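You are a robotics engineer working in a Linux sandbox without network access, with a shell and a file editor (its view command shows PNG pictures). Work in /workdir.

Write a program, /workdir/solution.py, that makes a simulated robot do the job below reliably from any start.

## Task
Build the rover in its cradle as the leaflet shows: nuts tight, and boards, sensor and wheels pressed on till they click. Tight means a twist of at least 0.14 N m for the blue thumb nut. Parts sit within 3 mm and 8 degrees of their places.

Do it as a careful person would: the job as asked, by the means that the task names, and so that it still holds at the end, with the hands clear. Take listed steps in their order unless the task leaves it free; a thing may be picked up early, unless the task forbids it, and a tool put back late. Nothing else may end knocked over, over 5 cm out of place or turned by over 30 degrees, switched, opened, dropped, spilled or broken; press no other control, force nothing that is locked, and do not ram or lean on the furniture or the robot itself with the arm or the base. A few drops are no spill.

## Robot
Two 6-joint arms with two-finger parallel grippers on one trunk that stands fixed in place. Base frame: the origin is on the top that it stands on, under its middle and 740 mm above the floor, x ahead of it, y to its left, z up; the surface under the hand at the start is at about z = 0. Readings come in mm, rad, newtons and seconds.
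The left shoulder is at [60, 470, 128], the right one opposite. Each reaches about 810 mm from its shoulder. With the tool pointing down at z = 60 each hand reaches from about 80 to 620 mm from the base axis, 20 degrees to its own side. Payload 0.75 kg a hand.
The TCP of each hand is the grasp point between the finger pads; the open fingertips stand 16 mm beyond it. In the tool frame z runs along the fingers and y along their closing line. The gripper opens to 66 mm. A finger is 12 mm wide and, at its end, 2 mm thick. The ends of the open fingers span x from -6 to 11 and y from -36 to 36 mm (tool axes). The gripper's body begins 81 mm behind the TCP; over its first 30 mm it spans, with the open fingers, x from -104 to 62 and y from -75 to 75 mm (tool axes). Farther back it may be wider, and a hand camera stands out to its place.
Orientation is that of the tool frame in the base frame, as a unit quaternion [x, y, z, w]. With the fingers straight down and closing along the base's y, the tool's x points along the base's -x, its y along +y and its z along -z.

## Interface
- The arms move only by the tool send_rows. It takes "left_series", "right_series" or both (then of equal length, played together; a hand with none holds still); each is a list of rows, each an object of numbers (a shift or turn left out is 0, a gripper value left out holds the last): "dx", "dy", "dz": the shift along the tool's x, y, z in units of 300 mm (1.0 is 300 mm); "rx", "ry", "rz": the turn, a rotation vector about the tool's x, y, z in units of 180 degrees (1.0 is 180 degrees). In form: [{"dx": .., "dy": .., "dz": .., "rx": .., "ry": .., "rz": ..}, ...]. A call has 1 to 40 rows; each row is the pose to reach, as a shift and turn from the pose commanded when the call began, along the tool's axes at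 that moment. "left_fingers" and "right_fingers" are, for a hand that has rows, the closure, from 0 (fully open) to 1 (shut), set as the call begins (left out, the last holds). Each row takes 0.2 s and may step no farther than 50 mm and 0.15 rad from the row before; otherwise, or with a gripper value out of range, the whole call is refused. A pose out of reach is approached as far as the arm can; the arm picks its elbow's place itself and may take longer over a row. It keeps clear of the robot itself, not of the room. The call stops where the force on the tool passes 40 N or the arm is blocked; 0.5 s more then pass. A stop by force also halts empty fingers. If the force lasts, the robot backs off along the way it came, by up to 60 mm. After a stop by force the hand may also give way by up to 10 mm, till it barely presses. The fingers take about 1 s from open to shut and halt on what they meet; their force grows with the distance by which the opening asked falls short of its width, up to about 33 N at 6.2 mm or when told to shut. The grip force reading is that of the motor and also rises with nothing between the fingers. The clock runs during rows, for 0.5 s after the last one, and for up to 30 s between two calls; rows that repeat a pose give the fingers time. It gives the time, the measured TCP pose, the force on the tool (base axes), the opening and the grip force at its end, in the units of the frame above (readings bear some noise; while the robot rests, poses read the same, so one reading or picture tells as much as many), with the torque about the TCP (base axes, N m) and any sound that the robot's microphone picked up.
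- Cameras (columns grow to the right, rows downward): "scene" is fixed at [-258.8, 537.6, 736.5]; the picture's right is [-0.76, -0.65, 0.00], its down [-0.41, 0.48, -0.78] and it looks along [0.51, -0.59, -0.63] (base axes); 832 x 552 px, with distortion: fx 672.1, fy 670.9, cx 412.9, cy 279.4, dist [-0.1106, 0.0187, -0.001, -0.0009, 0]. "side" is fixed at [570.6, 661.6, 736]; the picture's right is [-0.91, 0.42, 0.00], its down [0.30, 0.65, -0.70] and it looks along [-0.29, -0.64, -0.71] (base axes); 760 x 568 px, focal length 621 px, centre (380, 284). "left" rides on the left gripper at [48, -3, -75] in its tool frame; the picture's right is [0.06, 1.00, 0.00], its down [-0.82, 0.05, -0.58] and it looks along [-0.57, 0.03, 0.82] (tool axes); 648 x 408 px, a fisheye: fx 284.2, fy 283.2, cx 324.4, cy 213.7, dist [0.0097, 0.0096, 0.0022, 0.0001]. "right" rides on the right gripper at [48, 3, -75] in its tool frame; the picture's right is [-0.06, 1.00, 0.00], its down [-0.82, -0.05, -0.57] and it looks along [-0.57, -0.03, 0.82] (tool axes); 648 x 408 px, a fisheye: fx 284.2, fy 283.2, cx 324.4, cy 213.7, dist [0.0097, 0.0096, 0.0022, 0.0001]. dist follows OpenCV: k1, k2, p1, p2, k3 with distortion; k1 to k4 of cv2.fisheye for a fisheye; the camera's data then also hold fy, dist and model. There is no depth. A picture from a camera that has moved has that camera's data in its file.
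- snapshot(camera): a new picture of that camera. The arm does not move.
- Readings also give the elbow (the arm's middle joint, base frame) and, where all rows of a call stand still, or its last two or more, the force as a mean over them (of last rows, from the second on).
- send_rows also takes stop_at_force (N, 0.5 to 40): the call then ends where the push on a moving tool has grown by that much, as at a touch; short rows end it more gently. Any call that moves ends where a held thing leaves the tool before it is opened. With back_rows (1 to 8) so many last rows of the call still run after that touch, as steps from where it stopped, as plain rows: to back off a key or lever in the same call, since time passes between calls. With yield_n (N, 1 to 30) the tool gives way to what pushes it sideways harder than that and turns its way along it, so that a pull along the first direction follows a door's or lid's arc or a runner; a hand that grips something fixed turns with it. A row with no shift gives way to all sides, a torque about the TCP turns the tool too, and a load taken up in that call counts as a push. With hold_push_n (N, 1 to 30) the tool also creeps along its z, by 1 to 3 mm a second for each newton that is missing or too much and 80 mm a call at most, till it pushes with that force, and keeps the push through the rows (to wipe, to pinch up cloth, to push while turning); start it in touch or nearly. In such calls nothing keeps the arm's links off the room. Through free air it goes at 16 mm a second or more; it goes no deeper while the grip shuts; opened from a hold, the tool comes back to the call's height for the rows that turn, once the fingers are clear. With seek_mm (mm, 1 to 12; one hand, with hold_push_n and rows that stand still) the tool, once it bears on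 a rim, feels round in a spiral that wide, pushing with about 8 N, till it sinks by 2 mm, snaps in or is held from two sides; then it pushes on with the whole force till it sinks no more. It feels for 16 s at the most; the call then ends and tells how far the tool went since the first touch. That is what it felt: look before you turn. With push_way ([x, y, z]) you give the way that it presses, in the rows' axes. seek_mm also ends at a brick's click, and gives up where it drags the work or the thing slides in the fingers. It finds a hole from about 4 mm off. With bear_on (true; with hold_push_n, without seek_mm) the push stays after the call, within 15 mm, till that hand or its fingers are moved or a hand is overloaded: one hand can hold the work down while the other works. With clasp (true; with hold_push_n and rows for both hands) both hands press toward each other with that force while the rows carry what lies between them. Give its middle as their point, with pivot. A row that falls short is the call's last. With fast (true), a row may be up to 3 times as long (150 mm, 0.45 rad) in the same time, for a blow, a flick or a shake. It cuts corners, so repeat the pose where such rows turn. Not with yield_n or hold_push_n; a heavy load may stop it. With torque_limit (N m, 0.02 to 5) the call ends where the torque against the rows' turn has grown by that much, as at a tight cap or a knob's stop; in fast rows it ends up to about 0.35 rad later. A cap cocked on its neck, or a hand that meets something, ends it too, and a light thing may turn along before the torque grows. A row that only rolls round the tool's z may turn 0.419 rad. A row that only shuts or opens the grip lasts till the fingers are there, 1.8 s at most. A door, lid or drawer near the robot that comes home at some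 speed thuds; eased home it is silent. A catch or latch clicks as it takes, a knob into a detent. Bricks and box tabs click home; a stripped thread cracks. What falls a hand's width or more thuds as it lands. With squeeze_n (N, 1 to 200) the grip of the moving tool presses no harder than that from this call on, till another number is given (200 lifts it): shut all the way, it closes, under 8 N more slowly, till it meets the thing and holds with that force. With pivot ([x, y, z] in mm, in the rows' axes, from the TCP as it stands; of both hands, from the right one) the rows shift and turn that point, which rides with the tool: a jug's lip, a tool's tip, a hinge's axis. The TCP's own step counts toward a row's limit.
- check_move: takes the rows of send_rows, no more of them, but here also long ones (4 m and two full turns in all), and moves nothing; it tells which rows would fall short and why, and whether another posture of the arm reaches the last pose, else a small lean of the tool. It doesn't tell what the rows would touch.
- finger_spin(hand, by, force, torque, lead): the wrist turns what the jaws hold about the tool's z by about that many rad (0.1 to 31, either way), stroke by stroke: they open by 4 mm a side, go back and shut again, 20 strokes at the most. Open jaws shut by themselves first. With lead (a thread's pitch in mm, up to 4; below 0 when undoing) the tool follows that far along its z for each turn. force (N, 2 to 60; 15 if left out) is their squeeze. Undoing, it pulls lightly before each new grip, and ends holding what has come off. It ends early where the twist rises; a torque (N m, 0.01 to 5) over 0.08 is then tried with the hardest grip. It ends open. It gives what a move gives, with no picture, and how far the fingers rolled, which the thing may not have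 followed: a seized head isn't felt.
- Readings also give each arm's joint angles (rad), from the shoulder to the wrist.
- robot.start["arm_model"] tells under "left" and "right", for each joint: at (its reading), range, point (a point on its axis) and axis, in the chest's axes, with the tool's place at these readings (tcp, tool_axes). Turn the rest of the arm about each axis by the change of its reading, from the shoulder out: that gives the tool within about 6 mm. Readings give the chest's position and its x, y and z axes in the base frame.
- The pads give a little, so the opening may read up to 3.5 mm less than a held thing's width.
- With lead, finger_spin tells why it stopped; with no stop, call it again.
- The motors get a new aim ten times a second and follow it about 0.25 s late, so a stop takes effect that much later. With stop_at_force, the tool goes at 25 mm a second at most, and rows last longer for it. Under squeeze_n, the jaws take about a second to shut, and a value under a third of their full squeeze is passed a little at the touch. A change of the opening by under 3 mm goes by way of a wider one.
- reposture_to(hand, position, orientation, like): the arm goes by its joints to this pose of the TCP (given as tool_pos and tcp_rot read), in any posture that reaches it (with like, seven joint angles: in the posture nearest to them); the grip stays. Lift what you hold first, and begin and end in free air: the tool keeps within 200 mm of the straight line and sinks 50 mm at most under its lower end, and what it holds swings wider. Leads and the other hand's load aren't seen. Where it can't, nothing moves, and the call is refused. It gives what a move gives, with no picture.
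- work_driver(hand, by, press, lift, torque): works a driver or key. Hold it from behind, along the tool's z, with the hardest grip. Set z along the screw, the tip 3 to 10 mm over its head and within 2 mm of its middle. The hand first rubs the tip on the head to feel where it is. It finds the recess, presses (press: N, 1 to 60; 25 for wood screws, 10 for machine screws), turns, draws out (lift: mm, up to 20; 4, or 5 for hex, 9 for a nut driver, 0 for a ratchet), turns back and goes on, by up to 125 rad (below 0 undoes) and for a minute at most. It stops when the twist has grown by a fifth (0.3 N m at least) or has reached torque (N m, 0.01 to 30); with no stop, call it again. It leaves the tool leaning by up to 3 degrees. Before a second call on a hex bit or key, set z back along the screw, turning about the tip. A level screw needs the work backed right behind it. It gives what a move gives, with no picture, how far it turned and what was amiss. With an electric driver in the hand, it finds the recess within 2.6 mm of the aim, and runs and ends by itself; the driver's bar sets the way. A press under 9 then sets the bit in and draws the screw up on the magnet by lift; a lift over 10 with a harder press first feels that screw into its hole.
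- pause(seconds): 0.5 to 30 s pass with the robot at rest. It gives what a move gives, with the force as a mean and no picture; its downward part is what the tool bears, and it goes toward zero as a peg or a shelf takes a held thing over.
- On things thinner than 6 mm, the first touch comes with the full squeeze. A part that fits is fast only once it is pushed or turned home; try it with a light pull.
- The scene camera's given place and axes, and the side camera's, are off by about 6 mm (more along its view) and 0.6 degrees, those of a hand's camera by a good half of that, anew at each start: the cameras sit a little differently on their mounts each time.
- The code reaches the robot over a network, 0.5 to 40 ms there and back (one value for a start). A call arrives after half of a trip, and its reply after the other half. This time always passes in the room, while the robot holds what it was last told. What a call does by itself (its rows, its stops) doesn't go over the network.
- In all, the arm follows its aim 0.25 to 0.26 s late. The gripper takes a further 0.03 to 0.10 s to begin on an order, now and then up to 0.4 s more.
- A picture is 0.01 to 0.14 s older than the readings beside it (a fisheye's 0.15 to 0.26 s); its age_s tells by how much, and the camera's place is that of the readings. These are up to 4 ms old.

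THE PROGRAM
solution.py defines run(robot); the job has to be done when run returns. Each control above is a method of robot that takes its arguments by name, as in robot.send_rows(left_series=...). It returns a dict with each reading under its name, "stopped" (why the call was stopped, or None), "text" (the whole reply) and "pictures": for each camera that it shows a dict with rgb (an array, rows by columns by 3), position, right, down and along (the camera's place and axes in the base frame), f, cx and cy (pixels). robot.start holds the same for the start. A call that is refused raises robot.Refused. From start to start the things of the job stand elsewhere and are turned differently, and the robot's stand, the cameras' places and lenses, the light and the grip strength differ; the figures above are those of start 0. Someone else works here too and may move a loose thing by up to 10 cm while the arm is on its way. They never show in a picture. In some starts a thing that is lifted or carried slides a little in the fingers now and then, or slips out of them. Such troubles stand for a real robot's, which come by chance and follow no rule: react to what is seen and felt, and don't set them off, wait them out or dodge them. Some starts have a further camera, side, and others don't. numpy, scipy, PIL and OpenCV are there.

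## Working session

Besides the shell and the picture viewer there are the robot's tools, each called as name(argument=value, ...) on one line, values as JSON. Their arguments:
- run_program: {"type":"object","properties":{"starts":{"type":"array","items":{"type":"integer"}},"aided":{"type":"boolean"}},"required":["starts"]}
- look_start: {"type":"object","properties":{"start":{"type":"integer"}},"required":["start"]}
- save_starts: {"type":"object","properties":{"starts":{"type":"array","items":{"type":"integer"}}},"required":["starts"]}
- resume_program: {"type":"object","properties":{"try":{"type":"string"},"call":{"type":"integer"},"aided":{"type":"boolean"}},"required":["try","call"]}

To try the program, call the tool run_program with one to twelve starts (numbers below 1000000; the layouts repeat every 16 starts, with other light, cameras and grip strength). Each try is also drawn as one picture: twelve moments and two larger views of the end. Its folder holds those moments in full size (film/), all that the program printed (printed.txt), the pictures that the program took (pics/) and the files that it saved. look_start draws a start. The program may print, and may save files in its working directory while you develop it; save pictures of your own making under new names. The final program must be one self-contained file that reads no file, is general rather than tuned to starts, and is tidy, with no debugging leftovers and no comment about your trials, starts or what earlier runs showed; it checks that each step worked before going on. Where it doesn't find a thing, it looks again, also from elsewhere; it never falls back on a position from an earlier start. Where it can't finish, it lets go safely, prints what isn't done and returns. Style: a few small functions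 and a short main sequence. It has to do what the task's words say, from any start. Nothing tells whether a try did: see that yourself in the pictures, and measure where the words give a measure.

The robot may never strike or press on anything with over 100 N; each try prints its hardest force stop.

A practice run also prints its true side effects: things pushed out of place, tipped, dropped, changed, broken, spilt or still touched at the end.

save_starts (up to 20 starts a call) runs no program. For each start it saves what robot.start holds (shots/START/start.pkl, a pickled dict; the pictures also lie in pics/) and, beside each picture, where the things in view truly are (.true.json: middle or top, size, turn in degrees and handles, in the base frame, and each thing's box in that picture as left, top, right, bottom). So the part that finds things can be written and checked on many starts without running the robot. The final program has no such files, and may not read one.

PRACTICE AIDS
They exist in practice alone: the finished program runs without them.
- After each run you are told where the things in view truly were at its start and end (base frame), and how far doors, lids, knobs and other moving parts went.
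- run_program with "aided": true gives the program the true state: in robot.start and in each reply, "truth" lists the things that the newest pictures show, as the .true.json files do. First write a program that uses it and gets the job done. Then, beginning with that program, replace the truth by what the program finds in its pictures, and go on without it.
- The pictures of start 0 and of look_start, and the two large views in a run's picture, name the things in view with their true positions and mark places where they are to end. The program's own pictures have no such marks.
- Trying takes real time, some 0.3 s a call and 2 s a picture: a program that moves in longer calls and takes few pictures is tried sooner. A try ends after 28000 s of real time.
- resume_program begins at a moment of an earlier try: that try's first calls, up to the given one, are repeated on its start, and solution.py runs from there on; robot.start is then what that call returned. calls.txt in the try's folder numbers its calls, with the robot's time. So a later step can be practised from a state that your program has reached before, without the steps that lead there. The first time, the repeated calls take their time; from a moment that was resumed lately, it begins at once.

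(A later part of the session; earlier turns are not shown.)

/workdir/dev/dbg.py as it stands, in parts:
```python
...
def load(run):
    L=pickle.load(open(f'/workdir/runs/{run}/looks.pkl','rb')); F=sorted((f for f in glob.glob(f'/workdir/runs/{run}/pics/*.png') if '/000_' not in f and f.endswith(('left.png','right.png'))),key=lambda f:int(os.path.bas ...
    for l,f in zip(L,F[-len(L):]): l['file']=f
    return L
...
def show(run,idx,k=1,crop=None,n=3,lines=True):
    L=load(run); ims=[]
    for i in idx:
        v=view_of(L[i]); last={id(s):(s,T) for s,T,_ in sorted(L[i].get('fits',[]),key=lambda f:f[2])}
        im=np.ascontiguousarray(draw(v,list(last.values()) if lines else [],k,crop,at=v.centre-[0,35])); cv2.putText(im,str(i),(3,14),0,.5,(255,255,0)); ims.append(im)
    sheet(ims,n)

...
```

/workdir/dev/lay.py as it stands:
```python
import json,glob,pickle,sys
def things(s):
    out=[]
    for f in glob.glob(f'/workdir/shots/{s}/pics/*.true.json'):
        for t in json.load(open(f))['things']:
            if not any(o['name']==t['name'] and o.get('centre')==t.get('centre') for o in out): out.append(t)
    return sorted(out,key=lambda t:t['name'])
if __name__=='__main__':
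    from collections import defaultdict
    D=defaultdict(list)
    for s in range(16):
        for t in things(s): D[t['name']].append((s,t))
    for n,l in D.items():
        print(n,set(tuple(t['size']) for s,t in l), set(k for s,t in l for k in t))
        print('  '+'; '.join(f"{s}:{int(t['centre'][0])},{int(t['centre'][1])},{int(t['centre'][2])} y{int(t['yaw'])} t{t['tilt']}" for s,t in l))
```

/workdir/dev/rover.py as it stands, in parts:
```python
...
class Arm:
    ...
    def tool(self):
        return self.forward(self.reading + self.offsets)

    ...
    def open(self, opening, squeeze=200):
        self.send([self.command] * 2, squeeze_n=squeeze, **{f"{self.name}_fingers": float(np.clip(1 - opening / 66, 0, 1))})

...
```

```bash
cd /workdir && cat dev/src/1_geometry.py dev/src/2_view.py
```

```text
"""Builds the rover of the leaflet. Lengths are in mm, poses are 4 x 4 matrices."""
from contextlib import suppress
from dataclasses import dataclass
from functools import cached_property, lru_cache
from itertools import islice, product

import cv2
import numpy as np
from scipy.optimize import least_squares
from scipy.spatial.transform import Rotation

inv, norm = np.linalg.inv, np.linalg.norm


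class Setback(Exception):
    """A step did not work out."""


# ---------------------------------------------------------------- poses

def pose(position=(0, 0, 0), rotvec=(0, 0, 0)):
    T = np.eye(4)
    T[:3, :3] = cv2.Rodrigues(np.array(rotvec, float))[0]
    T[:3, 3] = position
    return T


def shift(x=0, y=0, z=0):
    return pose((x, y, z))


def turn(x=0, y=0, z=0):
    """A rotation, given as a rotation vector in degrees."""
    return pose(rotvec=np.radians([x, y, z]))


def rotvec(T):
    return Rotation.from_matrix(T[:3, :3]).as_rotvec()


def apply(T, points):
    return np.asarray(points) @ T[:3, :3].T + T[:3, 3]


def difference(A, B):
    """Shift and rotation vector, in the outer axes, that take pose B to pose A."""
    return np.r_[A[:3, 3] - B[:3, 3], rotvec(A[:3, :3] @ B[:3, :3].T)]


def moved(T, step):
    out = pose(rotvec=step[3:]) @ T
    out[:3, 3] = T[:3, 3] + step[:3]
    return out


def unit(v):
    return v / (norm(v, axis=-1, keepdims=True) + 1e-12)


def doubt(mm, degrees, axes=np.eye(4)):
    """The information matrix of a pose that is known to so many mm and degrees in the given axes."""
    spread = np.r_[np.ones(3) * mm, np.ones(3) * np.radians(degrees)]
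    R = np.kron(np.eye(2), axes[:3, :3])
    return R @ np.diag(spread ** -2) @ R.T


# ---------------------------------------------------------------- shapes

COLOURS = {
    "table": (105, 125, 135), "red": (185, 40, 28), "black": (38, 34, 32), "wood": (185, 145, 90),
    "yellow": (185, 150, 20), "steel": (150, 145, 140), "white": (200, 195, 182), "blue": (25, 70, 140),
    "orange": (185, 80, 25), "green": (30, 105, 50), "purple": (75, 35, 110), "mint": (55, 145, 90),
    "hole": (45, 45, 45), "vague": (0, 0, 0)}
PALETTE = np.array(list(COLOURS.values()), np.float32)
VAGUE = len(COLOURS) - 1
OPPONENT = np.array([[.2, .2, .2], [.7, -.7, 0], [.4, .4, -.8]], np.float32)


def prism(colour, outline, low, high, axis=2, top=None):
    """A convex outline drawn out along an axis, tapering to another outline if one is given."""
    rings = [np.roll(np.c_[ring, np.full(len(ring), level)], axis + 1, axis=1)
             for ring, level in ((outline, low), (outline if top is None else top, high))]
    order = 1 if cv2.contourArea(np.float32(outline), True) > 0 else -1
    return list(COLOURS).index(colour), rings[0][::order], rings[1][::order]


def arc(a, b, radius, start=0, sweep=345, count=24):
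    angles = np.radians(np.linspace(start, start + sweep, count))
    return np.c_[a + radius * np.cos(angles), b + radius * np.sin(angles)]


def oblong(x0, x1, y0, y1, radius=0):
    (x0, x1), (y0, y1), r = sorted((x0, x1)), sorted((y0, y1)), radius
    corners = [(x1 - r, y1 - r), (x0 + r, y1 - r), (x0 + r, y0 + r), (x1 - r, y0 + r)]
    return np.vstack([arc(*c, r, 90 * k, 90, 4 if r else 1) for k, c in enumerate(corners)])


def box(colour, x0, x1, y0, y1, z0, z1, radius=0):
    return prism(colour, oblong(x0, x1, y0, y1, radius), z0, z1)


def bevelled(colour, wide, narrow, low, high, bevel):
    return [prism(colour, narrow, low, low + bevel, top=wide), prism(colour, wide, low + bevel, high - bevel),
            prism(colour, wide, high - bevel, high, top=narrow)]


def cushion(colour, x0, x1, half_width, height, radius):
    cut = .586 * radius
    return bevelled(colour, oblong(x0, x1, -half_width, half_width, radius),
                    oblong(x0 + cut, x1 - cut, cut - half_width, half_width - cut, radius - cut), 0, height, cut)


def rod(colour, a, b, radius, low, high, axis=2):
    return prism(colour, arc(a, b, radius * 1.005), low, high, axis)


class Shape:
    """A rigid set of coloured convex prisms, with sample points along their edges."""

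    def __init__(self, prisms, spacing=1.5):
        self.prisms = prisms
        self.colours = np.array([p[0] for p in prisms])
        planes, samples = [], []
        for index, (colour, low, high) in enumerate(prisms):
            up = unit(np.cross(low[1] - low[0], low[2] - low[1]))
            sides = unit(np.cross(np.roll(low, -1, 0) - low, high - low))
            planes.append(np.c_[np.vstack([sides, up, -up]), np.r_[(sides * low).sum(1), up @ high[0], -up @ low[0]]])
            ups = np.tile(up, (len(low), 1))
            start = np.vstack([low, high, low])
            run = np.vstack([np.roll(low, -1, 0), np.roll(high, -1, 0), high]) - start
            faces = np.c_[np.vstack([sides] * 3), np.vstack([-ups, ups, np.roll(sides, 1, 0)])]
            counts = (norm(run, axis=1) / spacing + .77).astype(int) * (colour != VAGUE)
            edge = np.repeat(np.arange(len(run)), counts)
            share = (np.arange(len(edge)) - (np.cumsum(counts) - counts)[edge] + .5) / counts[edge]
            samples.append(np.c_[start[edge] + run[edge] * share[:, None], unit(run[edge]), faces[edge],
                                 np.full(len(edge), index)])
        self.planes = planes
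        self.points, self.tangents, self.face_a, self.face_b, owner = np.split(np.vstack(samples), [3, 6, 9, 12], 1)
        self.owner = owner[:, 0].astype(int)
        corners = [np.vstack(p[1:]) for p in prisms]
        self.middles = np.array([(c.min(0) + c.max(0)) / 2 for c in corners])
        self.radii = np.array([norm(c - m, axis=1).max() for c, m in zip(corners, self.middles)])

    def joined(self, other, T):
        return Shape(self.prisms + [(colour, apply(T, low), apply(T, high)) for colour, low, high in other.prisms])

    def gap(self, T, points, most):
        """About how close the points come to the shape when it has pose T."""
        points = apply(inv(T), points)
        beside = norm(self.middles - np.clip(self.middles, points.min(0), points.max(0)), axis=1) - self.radii
        return min([most] + [(self.planes[k][:, :3] @ points.T - self.planes[k][:, 3:]).max(0).min()
                             for k in np.flatnonzero(beside < most)])

    def cast(self, T, eye, rays):
        """Depth and colour of what unit rays from the eye meet when the shape has pose T."""
        eye, rays = apply(inv(T), eye), rays @ T[:3, :3]
        depth, colour = np.full(len(rays), np.inf), np.zeros(len(rays), int)
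        offsets = self.middles - eye
        close = (offsets ** 2).sum(1) - np.maximum(rays @ offsets.T, 0) ** 2 < self.radii ** 2
        for index in np.flatnonzero(close.any(0)):
            which, planes = np.flatnonzero(close[:, index]), self.planes[index]
            slope = planes[:, :3] @ rays[which].T + 1e-12
            reach = (planes[:, 3] - planes[:, :3] @ eye)[:, None] / slope
            enter, leave = np.where(slope < 0, reach, 0).max(0), np.where(slope > 0, reach, np.inf).min(0)
            hit = (enter < leave) & (enter < depth[which])
            depth[which[hit]], colour[which[hit]] = enter[hit], self.colours[index]
        return depth, colour


# ---------------------------------------------------------------- pictures

SPOT_COLOURS = {    # least and most hue (from magenta on), saturation and value
    "red": ((15, .45, 60), (42, 1, 999)), "orange": ((43, .62, 60), (62, 1, 999)), "yellow": ((67, .62, 70), (92, 1, 999)),
    "green": ((125, .35, 35), (195, 1, 999)), "blue": ((228, .52, 45), (262, 1, 999)), "purple": ((282, .3, 35), (335, 1, 999)),
    "white": ((0, 0, 105), (150, .3, 999)), "black": ((0, 0, 0), (360, .45, 72))}


def tint(rgb):
    """Colour coordinates in which shading counts little."""
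    level = rgb.mean(-1, keepdims=True) + 20
    return np.concatenate([rgb @ OPPONENT[1:].T / level, .5 * np.log(level)], -1)


@dataclass
class Match:
    pose: np.ndarray
    score: float
    information: np.ndarray = None


def best(matches):
    return max(matches, key=lambda match: match.score, default=Match(None, 0))


class View:
    """A picture of a hand camera, with the camera's pose and the things (shape, pose) that may block the sight."""

    def __init__(self, picture, camera, blinds=()):
        self.picture, self.camera, self.eye, self.blinds = picture, camera, camera[:3, 3], list(blinds)
        self.rgb = cv2.GaussianBlur(np.ascontiguousarray(picture["rgb"], np.float32), (0, 0), .6)
        self.features = self.rgb @ OPPONENT.T
        self.focal = np.array([picture["f"], picture["fy"]])
        self.centre = np.array([picture["cx"], picture["cy"]])
        self.lens = np.r_[picture["dist"][::-1], 1]

    def project(self, points):
        points = (points - self.eye) @ self.camera[:3, :3]
        radius = norm(points[..., :2], axis=-1, keepdims=True) + 1e-9
        angle = np.arctan2(radius, points[..., 2:])
        return self.centre + self.focal * points[..., :2] * angle * np.polyval(self.lens, angle ** 2) / radius

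    def rays(self, pixels):
        flat = (pixels - self.centre) / self.focal
        angle = radius = norm(flat, axis=-1, keepdims=True) + 1e-9
        for _ in range(5):
            angle = radius / np.polyval(self.lens, angle ** 2)
        return np.concatenate([flat * np.sin(angle) / radius, np.cos(angle)], -1) @ self.camera[:3, :3].T

    def shows(self, pixels, margin=4):
        inside = ((pixels > margin) & (pixels < np.array(self.rgb.shape[1::-1]) - margin)).all(-1)
        return inside & (norm((pixels - self.centre) / self.focal, axis=-1) < 1.08)

    def cast(self, scene, pixels):
        rays = self.rays(pixels)
        depths, colours = map(np.array, zip(*[shape.cast(T, self.eye, rays) for shape, T in [*scene, *self.blinds]]))
        return depths.min(0), colours[depths.argmin(0), np.arange(len(rays))]

    def outline(self, shape, T, others):
        """The shape's visible colour edges: points, pixels, outward normals and expected colour steps."""
        sight = shape.points - apply(inv(T), self.eye)
        which = np.flatnonzero((sight * shape.face_a).sum(1) * (sight * shape.face_b).sum(1) < 0)
        which = which[self.shows(self.project(apply(T, shape.points[which])))]
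        points = apply(T, shape.points[which])
        pixels = self.project(points)
        along = self.project(points + .1 * shape.tangents[which] @ T[:3, :3].T) - pixels
        normals = unit(along[:, ::-1] * [1, -1])
        outward = self.project(points + .1 * (shape.face_a + shape.face_b)[which] @ T[:3, :3].T) - pixels
        normals *= np.sign((normals * outward).sum(1))[:, None]
        depth, colour = self.cast([(shape, T), *others], np.vstack([pixels + k * normals for k in (0, -1.2, 1.2, 3)]))
        (_, inner, outer, beyond), own = colour.reshape(4, len(which)), shape.colours[shape.owner[which]]
        keep = (depth[:len(which)] > norm(points - self.eye, axis=1) - .5) & (inner == own)
        keep &= (outer != own) & (beyond != own) & (outer != VAGUE) & (beyond != VAGUE)
        return points[keep], pixels[keep], normals[keep], unit((PALETTE[outer] - PALETTE[own])[keep] @ OPPONENT.T)

    def edge_offsets(self, pixels, normals, steps, reach):
        """How far along each normal the expected colour step lies, and how clear it is (0 to 1)."""
        offsets = np.arange(-reach - 2, reach + 3)
        line = pixels[:, None] + offsets[:, None] * normals[:, None]
        across = (normals[:, ::-1] * [1, -1])[:, None]
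        profile = sum(cv2.remap(self.features, (line + k * across).astype(np.float32), None, cv2.INTER_CUBIC,
                                borderMode=cv2.BORDER_REPLICATE) for k in (-1, 0, 1)) / 3
        gradient = profile[:, 2:] - profile[:, :-2]
        size = norm(gradient, axis=2)
        before, here, after = size[:, :-2], size[:, 1:-1], size[:, 2:]
        agreement = (gradient[:, 1:-1] * steps[:, None]).sum(2) / (here + 1e-6)
        clarity = np.clip((agreement - .3) / .4, 0, 1) * here ** 2 / (here ** 2 + 100)
        clarity *= (here >= before) & (here > after) & (here > 4)
        peak = np.arange(len(pixels)), (clarity * here ** .3 * (1 - .5 * (offsets[2:-2] / (reach + 1)) ** 2)).argmax(1)
        fraction = (before - after)[peak] / (2 * (before - 2 * here + after)[peak] - 1e-6)
        return offsets[2:-2][peak[1]] + np.clip(fraction, -.5, .5), clarity[peak]

    def sensitivity(self, points, T, normals):
        """Pixels that edge points move along their normals for each of the six motions of pose T."""
        pixels = self.project(points)
        slope = np.stack([((self.project(points + d) - pixels) * normals).sum(1) * 100 for d in np.eye(3) / 100], 1)
        return np.c_[slope, np.cross(points - T[:3, 3], slope)]

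    def fit(self, shape, guess, prior, others=(), widest=12, start=None):
        """Pull the shape onto the picture's edges, looking as many pixels around as widest says."""
        T = guess if start is None else start
        for reach in [r for r in (24, 16, 12, 8, 5, 3, 2) if r <= widest]:
            points, pixels, normals, steps = self.outline(shape, T, others)
            if len(points) < 10:
                return Match(guess, 0)
            offsets, clarity = self.edge_offsets(pixels, normals, steps, reach)
            J, step = self.sensitivity(points, T, normals), np.zeros(6)
            pull = prior @ difference(guess, T)
            for scale in np.geomspace(reach * .7, max(reach * .15, .45), 6):
                weight = clarity / (1 + ((offsets - J @ step) / scale / 1.5) ** 2) ** 2 / (2 * scale) ** 2
                information = J.T @ (J * weight[:, None])
                step = np.linalg.solve(information + prior, J.T @ (weight * offsets) + pull)
            T = moved(T, step)
        return Match(T, np.mean((abs(offsets - J @ step) < 1) & (clarity > .2)), information)

    @cached_property
    def balanced(self):
        """The picture with its colours scaled so that the table has its usual one."""
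        pixels = self.rgb[:170:3, 170:-170:3].reshape(-1, 3)
        table = pixels[(pixels[:, 0] < pixels[:, 1]) & (pixels[:, 0] > 45)]
        return self.rgb * PALETTE[0] / np.median(np.vstack([table, PALETTE[0]]), 0)

    def ground(self, pixel, height):
        ray = self.rays(pixel)
        return self.eye + ray * (height - self.eye[2]) / min(ray[2], -.01)

    def bare(self, points):
        """Whether the picture shows plain table at all of the points."""
        pixels = self.project(points).astype(int)
        return self.shows(pixels).all() and abs(tint(self.balanced[pixels[:, 1], pixels[:, 0]]) - tint(PALETTE[0]))[:, :2].max() < .09

    def patches(self, colour):
        """Middle and area, in pixels, of each patch of this colour."""
        hsv = cv2.cvtColor(self.balanced, cv2.COLOR_RGB2HSV)
        hsv[..., 0] = (hsv[..., 0] + 30) % 360
        mask = cv2.inRange(hsv, *SPOT_COLOURS[colour])
        count, labels = cv2.connectedComponents(cv2.dilate(mask, np.ones((4, 4))))
        areas, *sums = (np.bincount(labels[rows, columns], weights, count) for weights in (None, columns, rows))
        return [(np.array(total) / area, area) for area, *total in zip(areas, *sums) if area > 20]

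    def likeness(self, part, T, others, patch=None):
        """How well the picture agrees with the part at pose T, or moved from there onto a patch of its colour."""
        corners = self.project(apply(T, part.shape.points[::5]))
        low, high = np.clip([corners.min(0) - 6, corners.max(0) + 6], 0, self.rgb.shape[1::-1]).astype(int)
        step = int(np.prod(high - low) ** .5 / 30) + 1
        grid = np.mgrid[low[0] - step:high[0] + 2 * step:step, low[1] - step:high[1] + 2 * step:step].T
        pixels = grid.reshape(-1, 2)
        depth, colour = part.shape.cast(T, self.eye, self.rays(pixels))
        near = cv2.dilate(np.isfinite(depth).astype(np.uint8).reshape(grid.shape[:2]), np.ones((5, 5))).ravel() > 0
        if patch:
            own = pixels[colour == list(COLOURS).index(part.colour)]
            if not .25 * len(own) < patch[1] / step ** 2 < 2 * len(own):
                return Match(T, 0)
            height = apply(T, part.shape.points).mean(0)[2]
            T = pose(self.ground(patch[0], height) - self.ground(own.mean(0), height)) @ T
            pixels = pixels + (patch[0] - own.mean(0)).round().astype(int)
        seen = near & (colour != VAGUE) & self.shows(pixels)
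        seen[seen] = self.cast(others, pixels[seen])[0] >= depth[seen]
        if len(set(colour[seen])) < 2:
            return Match(T, 0)
        real, ideal = (unit((t - t.mean(0)).ravel()) for t in (tint(self.balanced[pixels[seen, 1], pixels[seen, 0]]),
                                                               tint(PALETTE[colour[seen]])))
        return Match(T, real @ ideal * (seen.sum() / (near & (colour != VAGUE)).sum()) ** .3)

    def refine(self, part, guesses, others, prior):
        """The best of the likeliest guesses, each fitted to the edges and judged by both edges and colours."""
        matches = []
        for guess in sorted(guesses, key=lambda guess: -guess.score)[:4]:
            if guess.score > .4:
                match = self.fit(part.shape, guess.pose, prior, others, min(part.shape.radii.max() / 5 + 3, 24))
                match.score = self.likeness(part, match.pose, others).score * match.score ** .5
                matches.append(match)
        return best(matches)

    def find(self, part, others, prior):
        """Matches of the part, lying on the table, to each patch of its colour."""
        middle = part.shape.points.mean(0)
        for patch in self.patches(part.colour):
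            spot = self.ground(patch[0], 10)
            size = patch[1] ** .5 * norm(spot - self.eye) / self.focal[0] / part.shape.radii.max()
            if .2 < size < 2.5 and norm(spot - self.eye) < 520:
                poses = [turn(z=yaw) @ rest for rest in part.rests for yaw in ROUND
                         if yaw < 360 / len(part.turns) or abs(rest[2, 2]) < .5]
                poses = [pose(self.ground(patch[0], apply(T, middle)[2]) - apply(T, middle)) @ T for T in poses]
                yield self.refine(part, [self.likeness(part, T, (), patch) for T in poses], others, prior)
```

```bash
cd /workdir && sed -n '/t=888/,$p' runs/043_start9/log.txt | cut -c1-260 | head -70; echo ------; grep -n "pop" -B22 -A10 runs/043_start11/log.txt | cut -c1-200
```

```text
414/141 SAVE t=888
417/142 miss [-0.3 0.9 24.0 0.4 -0.4 0.6] 0.71 0.77 [-0.2 -0.1 0.4 0.0 -0.6 -0.3]
419/143 miss [1.1 1.4 8.8 -0.1 -0.4 0.0] 0.72 0.71 [-0.2 -0.2 0.4 0.2 -0.8 -0.2]
421/144 miss [1.2 0.7 7.5 -0.1 -0.1 0.2] 0.73 0.70 [-0.2 -0.2 0.4 0.3 -0.9 -0.3]
423/145 miss [-0.2 0.6 7.2 -0.2 -0.2 -0.1] 0.72 0.70 [-0.3 -0.2 0.5 0.3 -1.0 -0.2]
424/145 dipped
425/146 miss [0.4 -1.0 1.9 -0.7 -0.1 0.2] 0.78 0.71 [-0.1 -0.2 0.3 0.4 -0.4 -0.2]
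427/146 pressed
428/147 miss [-0.0 -0.7 -1.0 -0.5 0.1 0.0] 0.81 0.69 [-0.1 -0.2 0.4 0.1 -0.2 -0.2]
434/148 regrip [1.2 -1.4 26.2 1.9 -1.6 -0.2] [415.0 -5.5 65.6]
436/149 pick [-0.0 2.1 0.4 0.2 0.8 -0.7] [-0.6 0.8 0.1 0.2 -0.0 0.1]
438/150 pick [0.0 0.2 0.8 0.5 0.7 -0.9] [-0.8 0.5 -0.4 0.2 0.0 0.2]
445/151 regrip [1.0 1.0 4.5 1.7 -1.4 0.0] [414.8 -4.9 65.9]
447/152 pick [0.6 2.0 0.1 0.5 1.0 -1.6] [-0.8 0.4 0.0 0.1 -0.0 0.1]
449/153 pick [0.5 1.2 1.0 0.5 1.0 -1.1] [-1.3 0.7 0.6 0.1 -0.0 0.1]
451/154 pick [-1.0 0.2 -1.2 0.7 1.1 -0.4] [-0.9 0.8 0.0 0.0 0.0 0.1]
458/155 regrip [0.8 1.3 8.0 1.8 -1.6 -0.2] [414.2 -4.7 65.1]
460/156 pick [-0.0 1.9 2.5 0.3 0.7 -0.6] [-0.4 0.5 1.8 0.2 -0.1 0.1]
462/157 pick [0.8 1.1 -1.9 0.7 1.1 -0.8] [-1.2 0.5 0.3 0.1 -0.0 0.1]
464/158 pick [-0.1 0.8 -1.3 0.4 1.1 -1.0] [-1.3 0.7 -0.4 0.1 0.1 0.2]
471/159 regrip [-0.0 0.8 4.7 1.2 -1.3 -0.4] [414.4 -5.3 64.7]
473/160 pick [0.2 1.7 -1.4 0.3 1.2 0.0] [-0.6 0.4 -0.7 0.1 0.1 0.1]
475/161 pick [2.1 1.3 6.6 0.2 0.4 0.3] [-1.7 0.6 2.8 0.2 0.1 0.2]
477/162 pick [-1.1 0.8 -1.5 0.1 0.7 0.1] [-1.5 0.9 1.9 0.3 0.1 0.1]
479/163 pick [0.3 0.2 -1.7 0.6 0.9 0.2] [-1.7 1.0 1.2 0.2 0.2 0.2]
486/164 regrip [-1.2 0.9 -2.2 1.3 -0.8 -0.2] [414.3 -5.6 63.7]
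488/165 pick [0.1 1.9 0.6 0.4 0.6 -0.2] [-0.6 0.4 0.2 0.1 -0.1 0.0]
490/166 pick [0.2 0.5 1.2 0.2 0.6 0.5] [-0.8 0.4 0.4 0.1 -0.0 0.1]
497/167 regrip [-0.3 0.1 0.9 0.7 -1.0 -0.2] [414.4 -5.9 63.4]
503/168 regrip [0.6 -0.3 3.9 0.9 -1.1 -0.2] [414.2 -5.4 62.8]
505/169 pick [-1.1 1.9 1.3 0.4 0.8 -1.9] [0.1 0.6 0.7 0.0 -0.0 0.0]
507/170 pick [0.5 1.7 -0.6 0.3 1.2 -1.7] [-0.6 1.0 0.4 0.1 0.0 0.1]
509/171 pick [1.7 0.4 -1.9 0.8 1.3 -1.1] [-1.5 0.8 -0.4 -0.0 0.2 0.1]
511/172 pick [0.1 0.3 3.3 0.3 0.7 -0.6] [-1.7 0.8 1.2 0.0 0.1 0.1]
518/173 regrip [0.2 2.3 10.4 1.4 -1.2 -0.2] [413.9 -6.2 61.9]
520/174 pick [0.2 1.2 1.5 0.1 1.0 0.1] [-0.7 0.0 1.2 0.1 0.1 0.0]
527/175 regrip [0.1 -1.2 4.6 0.7 -0.7 -0.1] [414.1 -4.9 61.3]
529/176 pick [-0.0 2.2 0.3 -0.0 0.8 -0.3] [-0.8 0.4 0.0 0.1 0.0 0.2]
531/177 pick [-0.1 1.0 3.9 0.1 0.9 -0.1] [-1.1 0.9 2.2 0.3 0.1 0.2]
  ! 534 send_rows {'stopped': 'stopped in row 40 (right hand): the held thing left the tool; the commanded pose is now the measured one'}
The rear nut: the right arm was stopped.
   truth [('ar motor', 380, 37, 52, 86), ('r sleeve', 293, -7, 49, 4), ('ar motor', 375, -62, 46, 94), ('r sleeve', 409, -14, 49, 4), ('ery pack', 351, -11, 47, 4), ('ver deck', 351, -13, 67, 4), ('er wheel', 390, 185, 27, 90), ('humb nut', 409, -15, 72, 4), (
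534/177 SETBACK
  ! 535 reposture_to {'stopped': 'stopped (right hand): the held thing left the tool; the commanded pose is now the measured one', 'stopped (right hand)': 'the held thing left the tool; the commanded pose is now the measured one'}
The rear nut: no arm can bring it to its place.
   truth [('ar motor', 380, 37, 52, 87), ('r sleeve', 293, -7, 48, 3), ('ar motor', 375, -62, 46, 93), ('r sleeve', 409, -14, 49, 3), ('ery pack', 351, -11, 47, 3), ('ver deck', 351, -12, 67, 3), ('er wheel', 390, 185, 27, 90), ('humb nut', 409, -15, 72, 3), (
543/179 SETBACK
The rear nut: no arm can bring it to its place.
   truth [('ar motor', 380, 37, 52, 87), ('r sleeve', 293, -7, 48, 3), ('ar motor', 375, -62, 46, 93), ('r sleeve', 409, -14, 49, 3), ('ery pack', 351, -11, 47, 3), ('ver deck', 351, -12, 67, 3), ('er wheel', 390, 185, 27, 90), ('humb nut', 409, -15, 72, 3), (
552/181 SETBACK
The rear nut: no arm can bring it to its place.
   truth [('ar motor', 380, 37, 52, 87), ('r sleeve', 293, -7, 48, 3), ('ar motor', 375, -62, 46, 93), ('r sleeve', 409, -14, 49, 3), ('ery pack', 351, -11, 47, 3), ('ver deck', 351, -12, 67, 3), ('er wheel', 390, 185, 27, 90), ('humb nut', 409, -15, 72, 3), (
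561/183 SETBACK
The rear nut: no arm can bring it to its place.
   truth [('ar motor', 380, 37, 52, 87), ('r sleeve', 293, -7, 48, 3), ('ar motor', 375, -62, 46, 93), ('r sleeve', 409, -14, 49, 3), ('ery pack', 351, -11, 47, 3), ('ver deck', 351, -12, 67, 3), ('er wheel', 390, 185, 27, 90), ('humb nut', 409, -15, 72, 3), (
570/185 SETBACK
Gave up: the rear nut could not be mounted. Not done: rear nut, sensor, controller, shield, right wheel, left wheel.
real 1172 cpu 135
------
201-592/180 miss [-0.5 1.7 6.7 0.1 0.0 0.2] 0.68 0.86 [-0.1 0.1 -0.1 0.0 0.3 0.1]
202-594/181 miss [-0.8 -1.8 6.9 -0.1 -0.1 0.2] 0.69 0.88 [-0.2 0.0 -0.1 -0.0 0.2 0.1]
203-596/182 miss [0.7 1.0 7.3 0.3 -0.1 -0.2] 0.69 0.85 [-0.2 0.1 -0.1 -0.0 0.4 0.1]
204-598/183 miss [-0.9 -0.2 6.1 -0.2 -0.2 -0.2] 0.66 0.86 [-0.1 0.0 -0.1 0.0 0.3 0.1]
205-600/184 miss [-0.0 -0.3 8.8 0.2 -0.0 -0.1] 0.70 0.83 [-0.2 0.1 -0.1 0.0 0.3 0.1]
206-601/184 dipped
207-602/185 miss [-0.7 -0.4 4.3 -0.5 0.2 -0.2] 0.60 0.88 [-0.1 0.0 -0.1 0.0 0.3 0.1]
208-  ! 603 send_rows {'heard': 'snap'}
209-604/185 shaken
210-605/186 miss [0.7 -0.4 -0.2 -0.1 0.2 -0.7] 0.71 0.82 [-0.1 -0.0 -0.0 -0.2 0.5 0.1]
211-610/187 placed [0.4 -0.2 -0.2 -0.3 0.1 -0.5] 0.71 0.77
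212-610/187 SAVE t=1377
213-613/187 shield right 5.88 11.57 0 [283.2 -335.6 -1.2] [0.0 -0.0 180.0]
214-617/189 pick [1.9 -0.5 2.5 -0.6 0.2 0.1] [0.9 -0.8 1.4 -0.3 0.1 0.1]
215-619/190 pick [0.2 0.2 -0.0 -0.6 0.1 0.0] [0.6 -0.9 1.3 -0.4 0.4 0.1]
216-621/190 closed [-1.5 0.2 -1.5 0.3 -0.1 -0.2] 53.30
217-622/190 SAVE t=1398
218-624/191 miss [-2.0 1.6 24.2 0.9 -1.0 0.5] 0.71 0.57 [0.8 -0.0 -0.1 0.1 0.3 0.2]
219-626/192 miss [-1.9 -1.8 9.0 -0.2 -0.0 0.4] 0.81 0.58 [0.8 0.0 -0.1 0.0 0.2 0.1]
220-628/193 miss [-0.4 -0.2 8.1 -0.2 -0.2 -0.1] 0.80 0.59 [0.8 0.1 -0.1 -0.1 0.4 0.1]
221-629/193 dipped
222-630/194 miss [-0.6 -0.2 4.9 -0.2 -0.2 -0.0] 0.78 0.61 [0.8 0.0 -0.1 -0.1 0.3 0.1]
223:  ! 631 send_rows {'heard': 'snap, pop'}
224-632/194 shaken
225-633/195 miss [0.9 -0.1 0.1 0.4 -0.1 -0.3] 0.80 0.61 [0.9 0.1 -0.4 -0.1 -0.1 0.1]
226-637/196 placed [0.3 -0.0 0.2 0.0 -0.3 -0.2] 0.85 0.65
227-637/196 SAVE t=1430
228-640/196 right wheel right 6.06 9.89 0 [240.5 -143.9 26.0] [-0.0 -90.0 -0.0]
229-645/198 pick [0.5 -0.9 2.2 -0.3 0.8 0.1] [0.6 -0.5 1.0 -0.3 0.2 0.0]
230-647/198 closed [0.1 -0.9 -0.6 0.4 -0.1 -0.1] 54.20
231-648/198 SAVE t=1452
232-650/199 miss [-0.4 -2.8 22.2 -0.4 0.5 0.1] 0.81 0.46 [-0.4 0.0 -0.2 0.1 0.1 -0.1]
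233-652/200 miss [0.9 -1.7 12.8 -0.1 0.4 0.2] 0.75 0.44 [-0.5 0.1 -0.2 0.1 0.2 -0.0]
```

```bash
cd /workdir && sed -n 515,545p runs/043_start9/calls.txt | cut -c1-260; ls runs/043_start9 runs/043_start11 | tr '\n' ' '; nproc
```

```text
515 1148.0 s send_rows
516 1156.6 s send_rows
517 1157.3 s send_rows
518 1157.3 s snapshot
519 1160.9 s send_rows
520 1160.9 s snapshot
521 1162.9 s send_rows
522 1164.4 s send_rows
523 1173.0 s send_rows
524 1174.1 s send_rows
525 1182.7 s send_rows
526 1183.4 s send_rows
527 1183.4 s snapshot
528 1187.0 s send_rows
529 1187.0 s snapshot
530 1190.4 s send_rows
531 1190.5 s snapshot
532 1192.2 s send_rows
533 1193.6 s send_rows
534 1208.2 s send_rows
535 1208.9 s reposture_to
536 1210.1 s send_rows
537 1212.2 s send_rows
538 1216.6 s send_rows
539 1216.6 s snapshot
540 1221.5 s send_rows
541 1221.5 s snapshot
542 1222.9 s send_rows
543 1223.9 s send_rows
544 1237.0 s reposture_to
545 1238.5 s send_rows
runs/043_start11: calls.txt film film.png log.txt looks.pkl pics printed.txt solution.py state112.pkl state129.pkl state171.pkl state187.pkl state198.pkl state223.pkl state235.pkl state263.pkl state280.pkl state304.pkl state320.pkl state421.pkl state436.pkl state539.pkl state550.pkl state570.pkl state584.pkl state610.pkl state622.pkl state637.pkl state648.pkl state665.pkl state676.pkl state694.pkl state73.pkl state84.pkl state99.pkl  runs/043_start9: calls.txt film film.png log.txt looks.pkl pics printed.txt solution.py state107.pkl state120.pkl state137.pkl state152.pkl state171.pkl state185.pkl state219.pkl state230.pkl state252.pkl state266.pkl state287.pkl state298.pkl state404.pkl state414.pkl state534.pkl state543.pkl state552.pkl state561.pkl state570.pkl state67.pkl state80.pkl 2
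```

```bash
cd /workdir/dev && python3 -c "
from dbg import *
show('043_start9',[174,175,176,177,178,179],1,None,3)
"; cat ../runs/043_start11/printed.txt | head -20; ls ../runs/043_start9/film
```

```text
00_0s.png
01_39s.png
02_85s.png
03_156s.png
04_219s.png
05_311s.png
06_441s.png
07_618s.png
08_810s.png
09_1003s.png
10_1173s.png
11_1334s.png
```

View /workdir/dev/m.png

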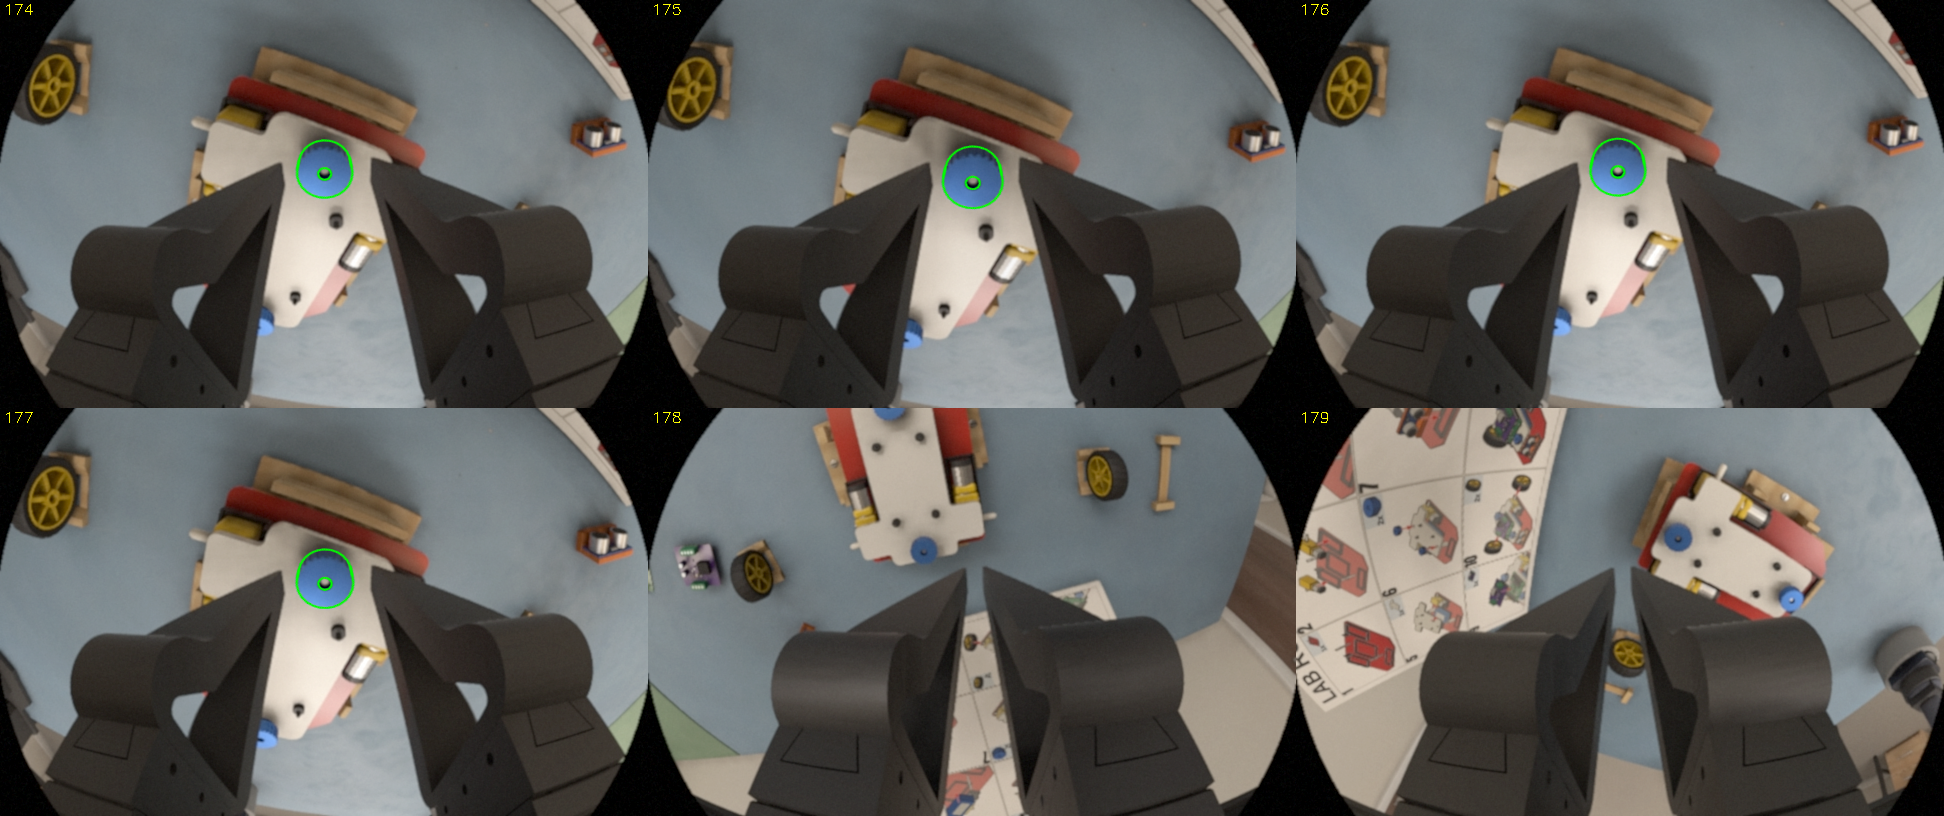

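```bash
cd /workdir/dev && python3 -c "
from dbg import *
np.set_printoptions(precision=3)
b=pickle.load(open('../runs/043_start9/state534.pkl','rb'))
a=b.arms[0]
print(a.name,a.offsets,a.reading,a.tool[:3,3],a.opening,a.force)
print(a.reply['text'])
L=load('043_start9')
for i in range(146,178): print(i,L[i]['reading'],L[i]['tool'][:3,3], [ (t['centre'],t['tilt']) for t in L[i]['truth'] if 'nut' in t['name']][-1])
"; cat ../runs/043_start11/printed.txt | head
```

```text
right [ 0.034  0.005 -0.003 -0.064 -0.054  0.036] [0.888 0.963 0.459 0.065 1.703 2.704] [416.711   1.391  93.124] 0.0 [7.5 9.1 1.8]
time_s: 1208.2
left_tool_pos: [300.5, 418.9, 219.7]
left_tcp_rot: [0.005, 1.0, 0.013, 0.012]
left_force: [0.1, 1.3, 0.6]
left_torque: [0.0, 0.01, 0.01]
left_grip_width: 35.6
left_gripper_force: 0.0
left_joint angles: [0.234, -0.386, 0.0, 1.986, -0.03, 1.524, 0.223]
left_elbow: [4.1, 483.0, 428.2]
right_tool_pos: [415.7, -11.8, 95.3]
right_tcp_rot: [0.785, 0.618, -0.001, -0.033]
right_force: [7.5, 9.1, 1.8]
right_torque: [-0.06, -0.01, -0.01]
right_grip_width: 0.0
right_gripper_force: 25.6
right_joint angles: [0.888, 0.963, 0.0, 0.459, 0.065, 1.703, 2.704]
right_elbow: [236.9, -252.1, 250.0]
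right joints allow a turn about the tool's z of: [0.349, -5.76]
chest position: [0.1, 0.1, 127.8]
chest axes: [[1.0, 0.0, 0.0], [0.0, 1.0, 0.0], [0.0, 0.0, 1.0]]
stopped in row 40 (right hand): the held thing left the tool; the commanded pose is now the measured one
146 [0.836 0.766 0.866 0.197 1.421 2.381] [413.629 -10.358  86.612] ([292.0, -10.0, 68.0], 0)
147 [0.836 0.773 0.862 0.195 1.419 2.384] [414.625  -9.968  83.985] ([292.0, -10.0, 68.0], 0)
148 [ 0.882  0.958  0.408  0.063  1.784 -2.697] [414.769  -7.627 110.767] ([292.0, -10.0, 68.0], 0)
149 [ 0.883  0.991  0.382  0.061  1.801 -2.697] [414.458  -8.101  99.294] ([292.0, -10.0, 68.0], 0)
150 [ 0.885  1.004  0.353  0.065  1.813 -2.681] [413.872  -6.042 100.778] ([292.0, -10.0, 68.0], 0)
151 [ 0.886  0.954  0.489  0.063  1.712 -2.7  ] [414.408  -4.487  89.388] ([292.0, -10.0, 68.0], 0)
152 [ 0.883  0.999  0.366  0.063  1.805 -2.7  ] [414.76   -6.683  99.811] ([292.0, -10.0, 68.0], 0)
153 [ 0.885  0.991  0.384  0.063  1.792 -2.669] [414.131  -5.952  98.9  ] ([292.0, -10.0, 68.0], 0)
154 [ 0.887  0.975  0.408  0.065  1.782 -2.648] [412.23   -5.653 101.006] ([292.0, -10.0, 68.0], 0)
155 [ 0.888  0.947  0.493  0.061  1.71  -2.697] [413.682  -4.031  92.138] ([292.0, -10.0, 68.0], 0)
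156 [ 0.885  0.992  0.395  0.063  1.789 -2.702] [413.44   -6.629  95.491] ([292.0, -10.0, 68.0], 0)
157 [ 0.885  1.     0.36   0.065  1.806 -2.688] [413.967  -5.371 100.954] ([292.0, -10.0, 68.0], 0)
158 [ 0.889  0.986  0.389  0.059  1.791 -2.67 ] [412.804  -5.256 100.462] ([292.0, -10.0, 68.0], 0)
159 [ 0.889  0.955  0.49   0.059  1.718 -2.695] [413.013  -5.18   88.363] ([292.0, -10.0, 68.0], 0)
160 [ 0.885  0.986  0.389  0.059  1.794 -2.702] [413.892  -7.112 100.061] ([292.0, -10.0, 68.0], 0)
161 [ 0.883  1.007  0.377  0.063  1.794 -2.702] [414.947  -6.431  91.757] ([292.0, -10.0, 68.0], 0)
162 [ 0.887  0.99   0.382  0.063  1.805 -2.707] [411.927  -6.994 100.195] ([292.0, -10.0, 68.0], 0)
163 [ 0.885  0.983  0.396  0.066  1.789 -2.707] [412.918  -6.178  99.954] ([292.0, -10.0, 68.0], 0)
164 [ 0.887  0.944  0.538  0.068  1.684 -2.698] [411.716  -5.34   80.507] ([292.0, -10.0, 68.0], 0)
165 [ 0.883  0.997  0.377  0.065  1.803 -2.704] [413.837  -7.434  97.39 ] ([292.0, -10.0, 68.0], 0)
166 [ 0.887  1.004  0.363  0.061  1.808 -2.695] [413.117  -5.857  97.553] ([292.0, -10.0, 68.0], 0)
167 [ 0.888  0.957  0.504  0.059  1.712 -2.697] [412.728  -6.411  83.317] ([292.0, -10.0, 68.0], 0)
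168 [ 0.887  0.956  0.496  0.058  1.716 -2.697] [413.499  -6.394  85.723] ([292.0, -10.0, 68.0], 0)
169 [ 0.885  0.974  0.429  0.065  1.773 -2.702] [412.472  -7.64   95.29 ] ([292.0, -10.0, 68.0], 0)
170 [ 0.885  0.987  0.399  0.061  1.786 -2.667] [413.845  -6.547  97.246] ([292.0, -10.0, 68.0], 0)
171 [ 0.885  0.99   0.389  0.066  1.785 -2.637] [414.215  -5.099  98.328] ([292.0, -10.0, 68.0], 0)
172 [ 0.887  0.992  0.401  0.065  1.782 -2.615] [412.771  -5.481  93.185] ([292.0, -10.0, 68.0], 0)
173 [ 0.888  0.958  0.475  0.063  1.728 -2.698] [412.754  -4.57   91.338] ([292.0, -10.0, 68.0], 0)
174 [ 0.885  1.     0.384  0.061  1.796 -2.704] [413.824  -7.091  93.512] ([292.0, -10.0, 68.0], 0)
175 [ 0.887  0.965  0.483  0.061  1.728 -2.698] [412.841  -6.73   84.866] ([292.0, -10.0, 68.0], 0)
176 [ 0.885  1.008  0.363  0.061  1.808 -2.695] [414.031  -6.66   95.191] ([292.0, -10.0, 68.0], 0)
177 [ 0.886  0.993  0.405  0.063  1.778 -2.688] [413.493  -6.002  91.231] ([292.0, -10.0, 68.0], 0)
```

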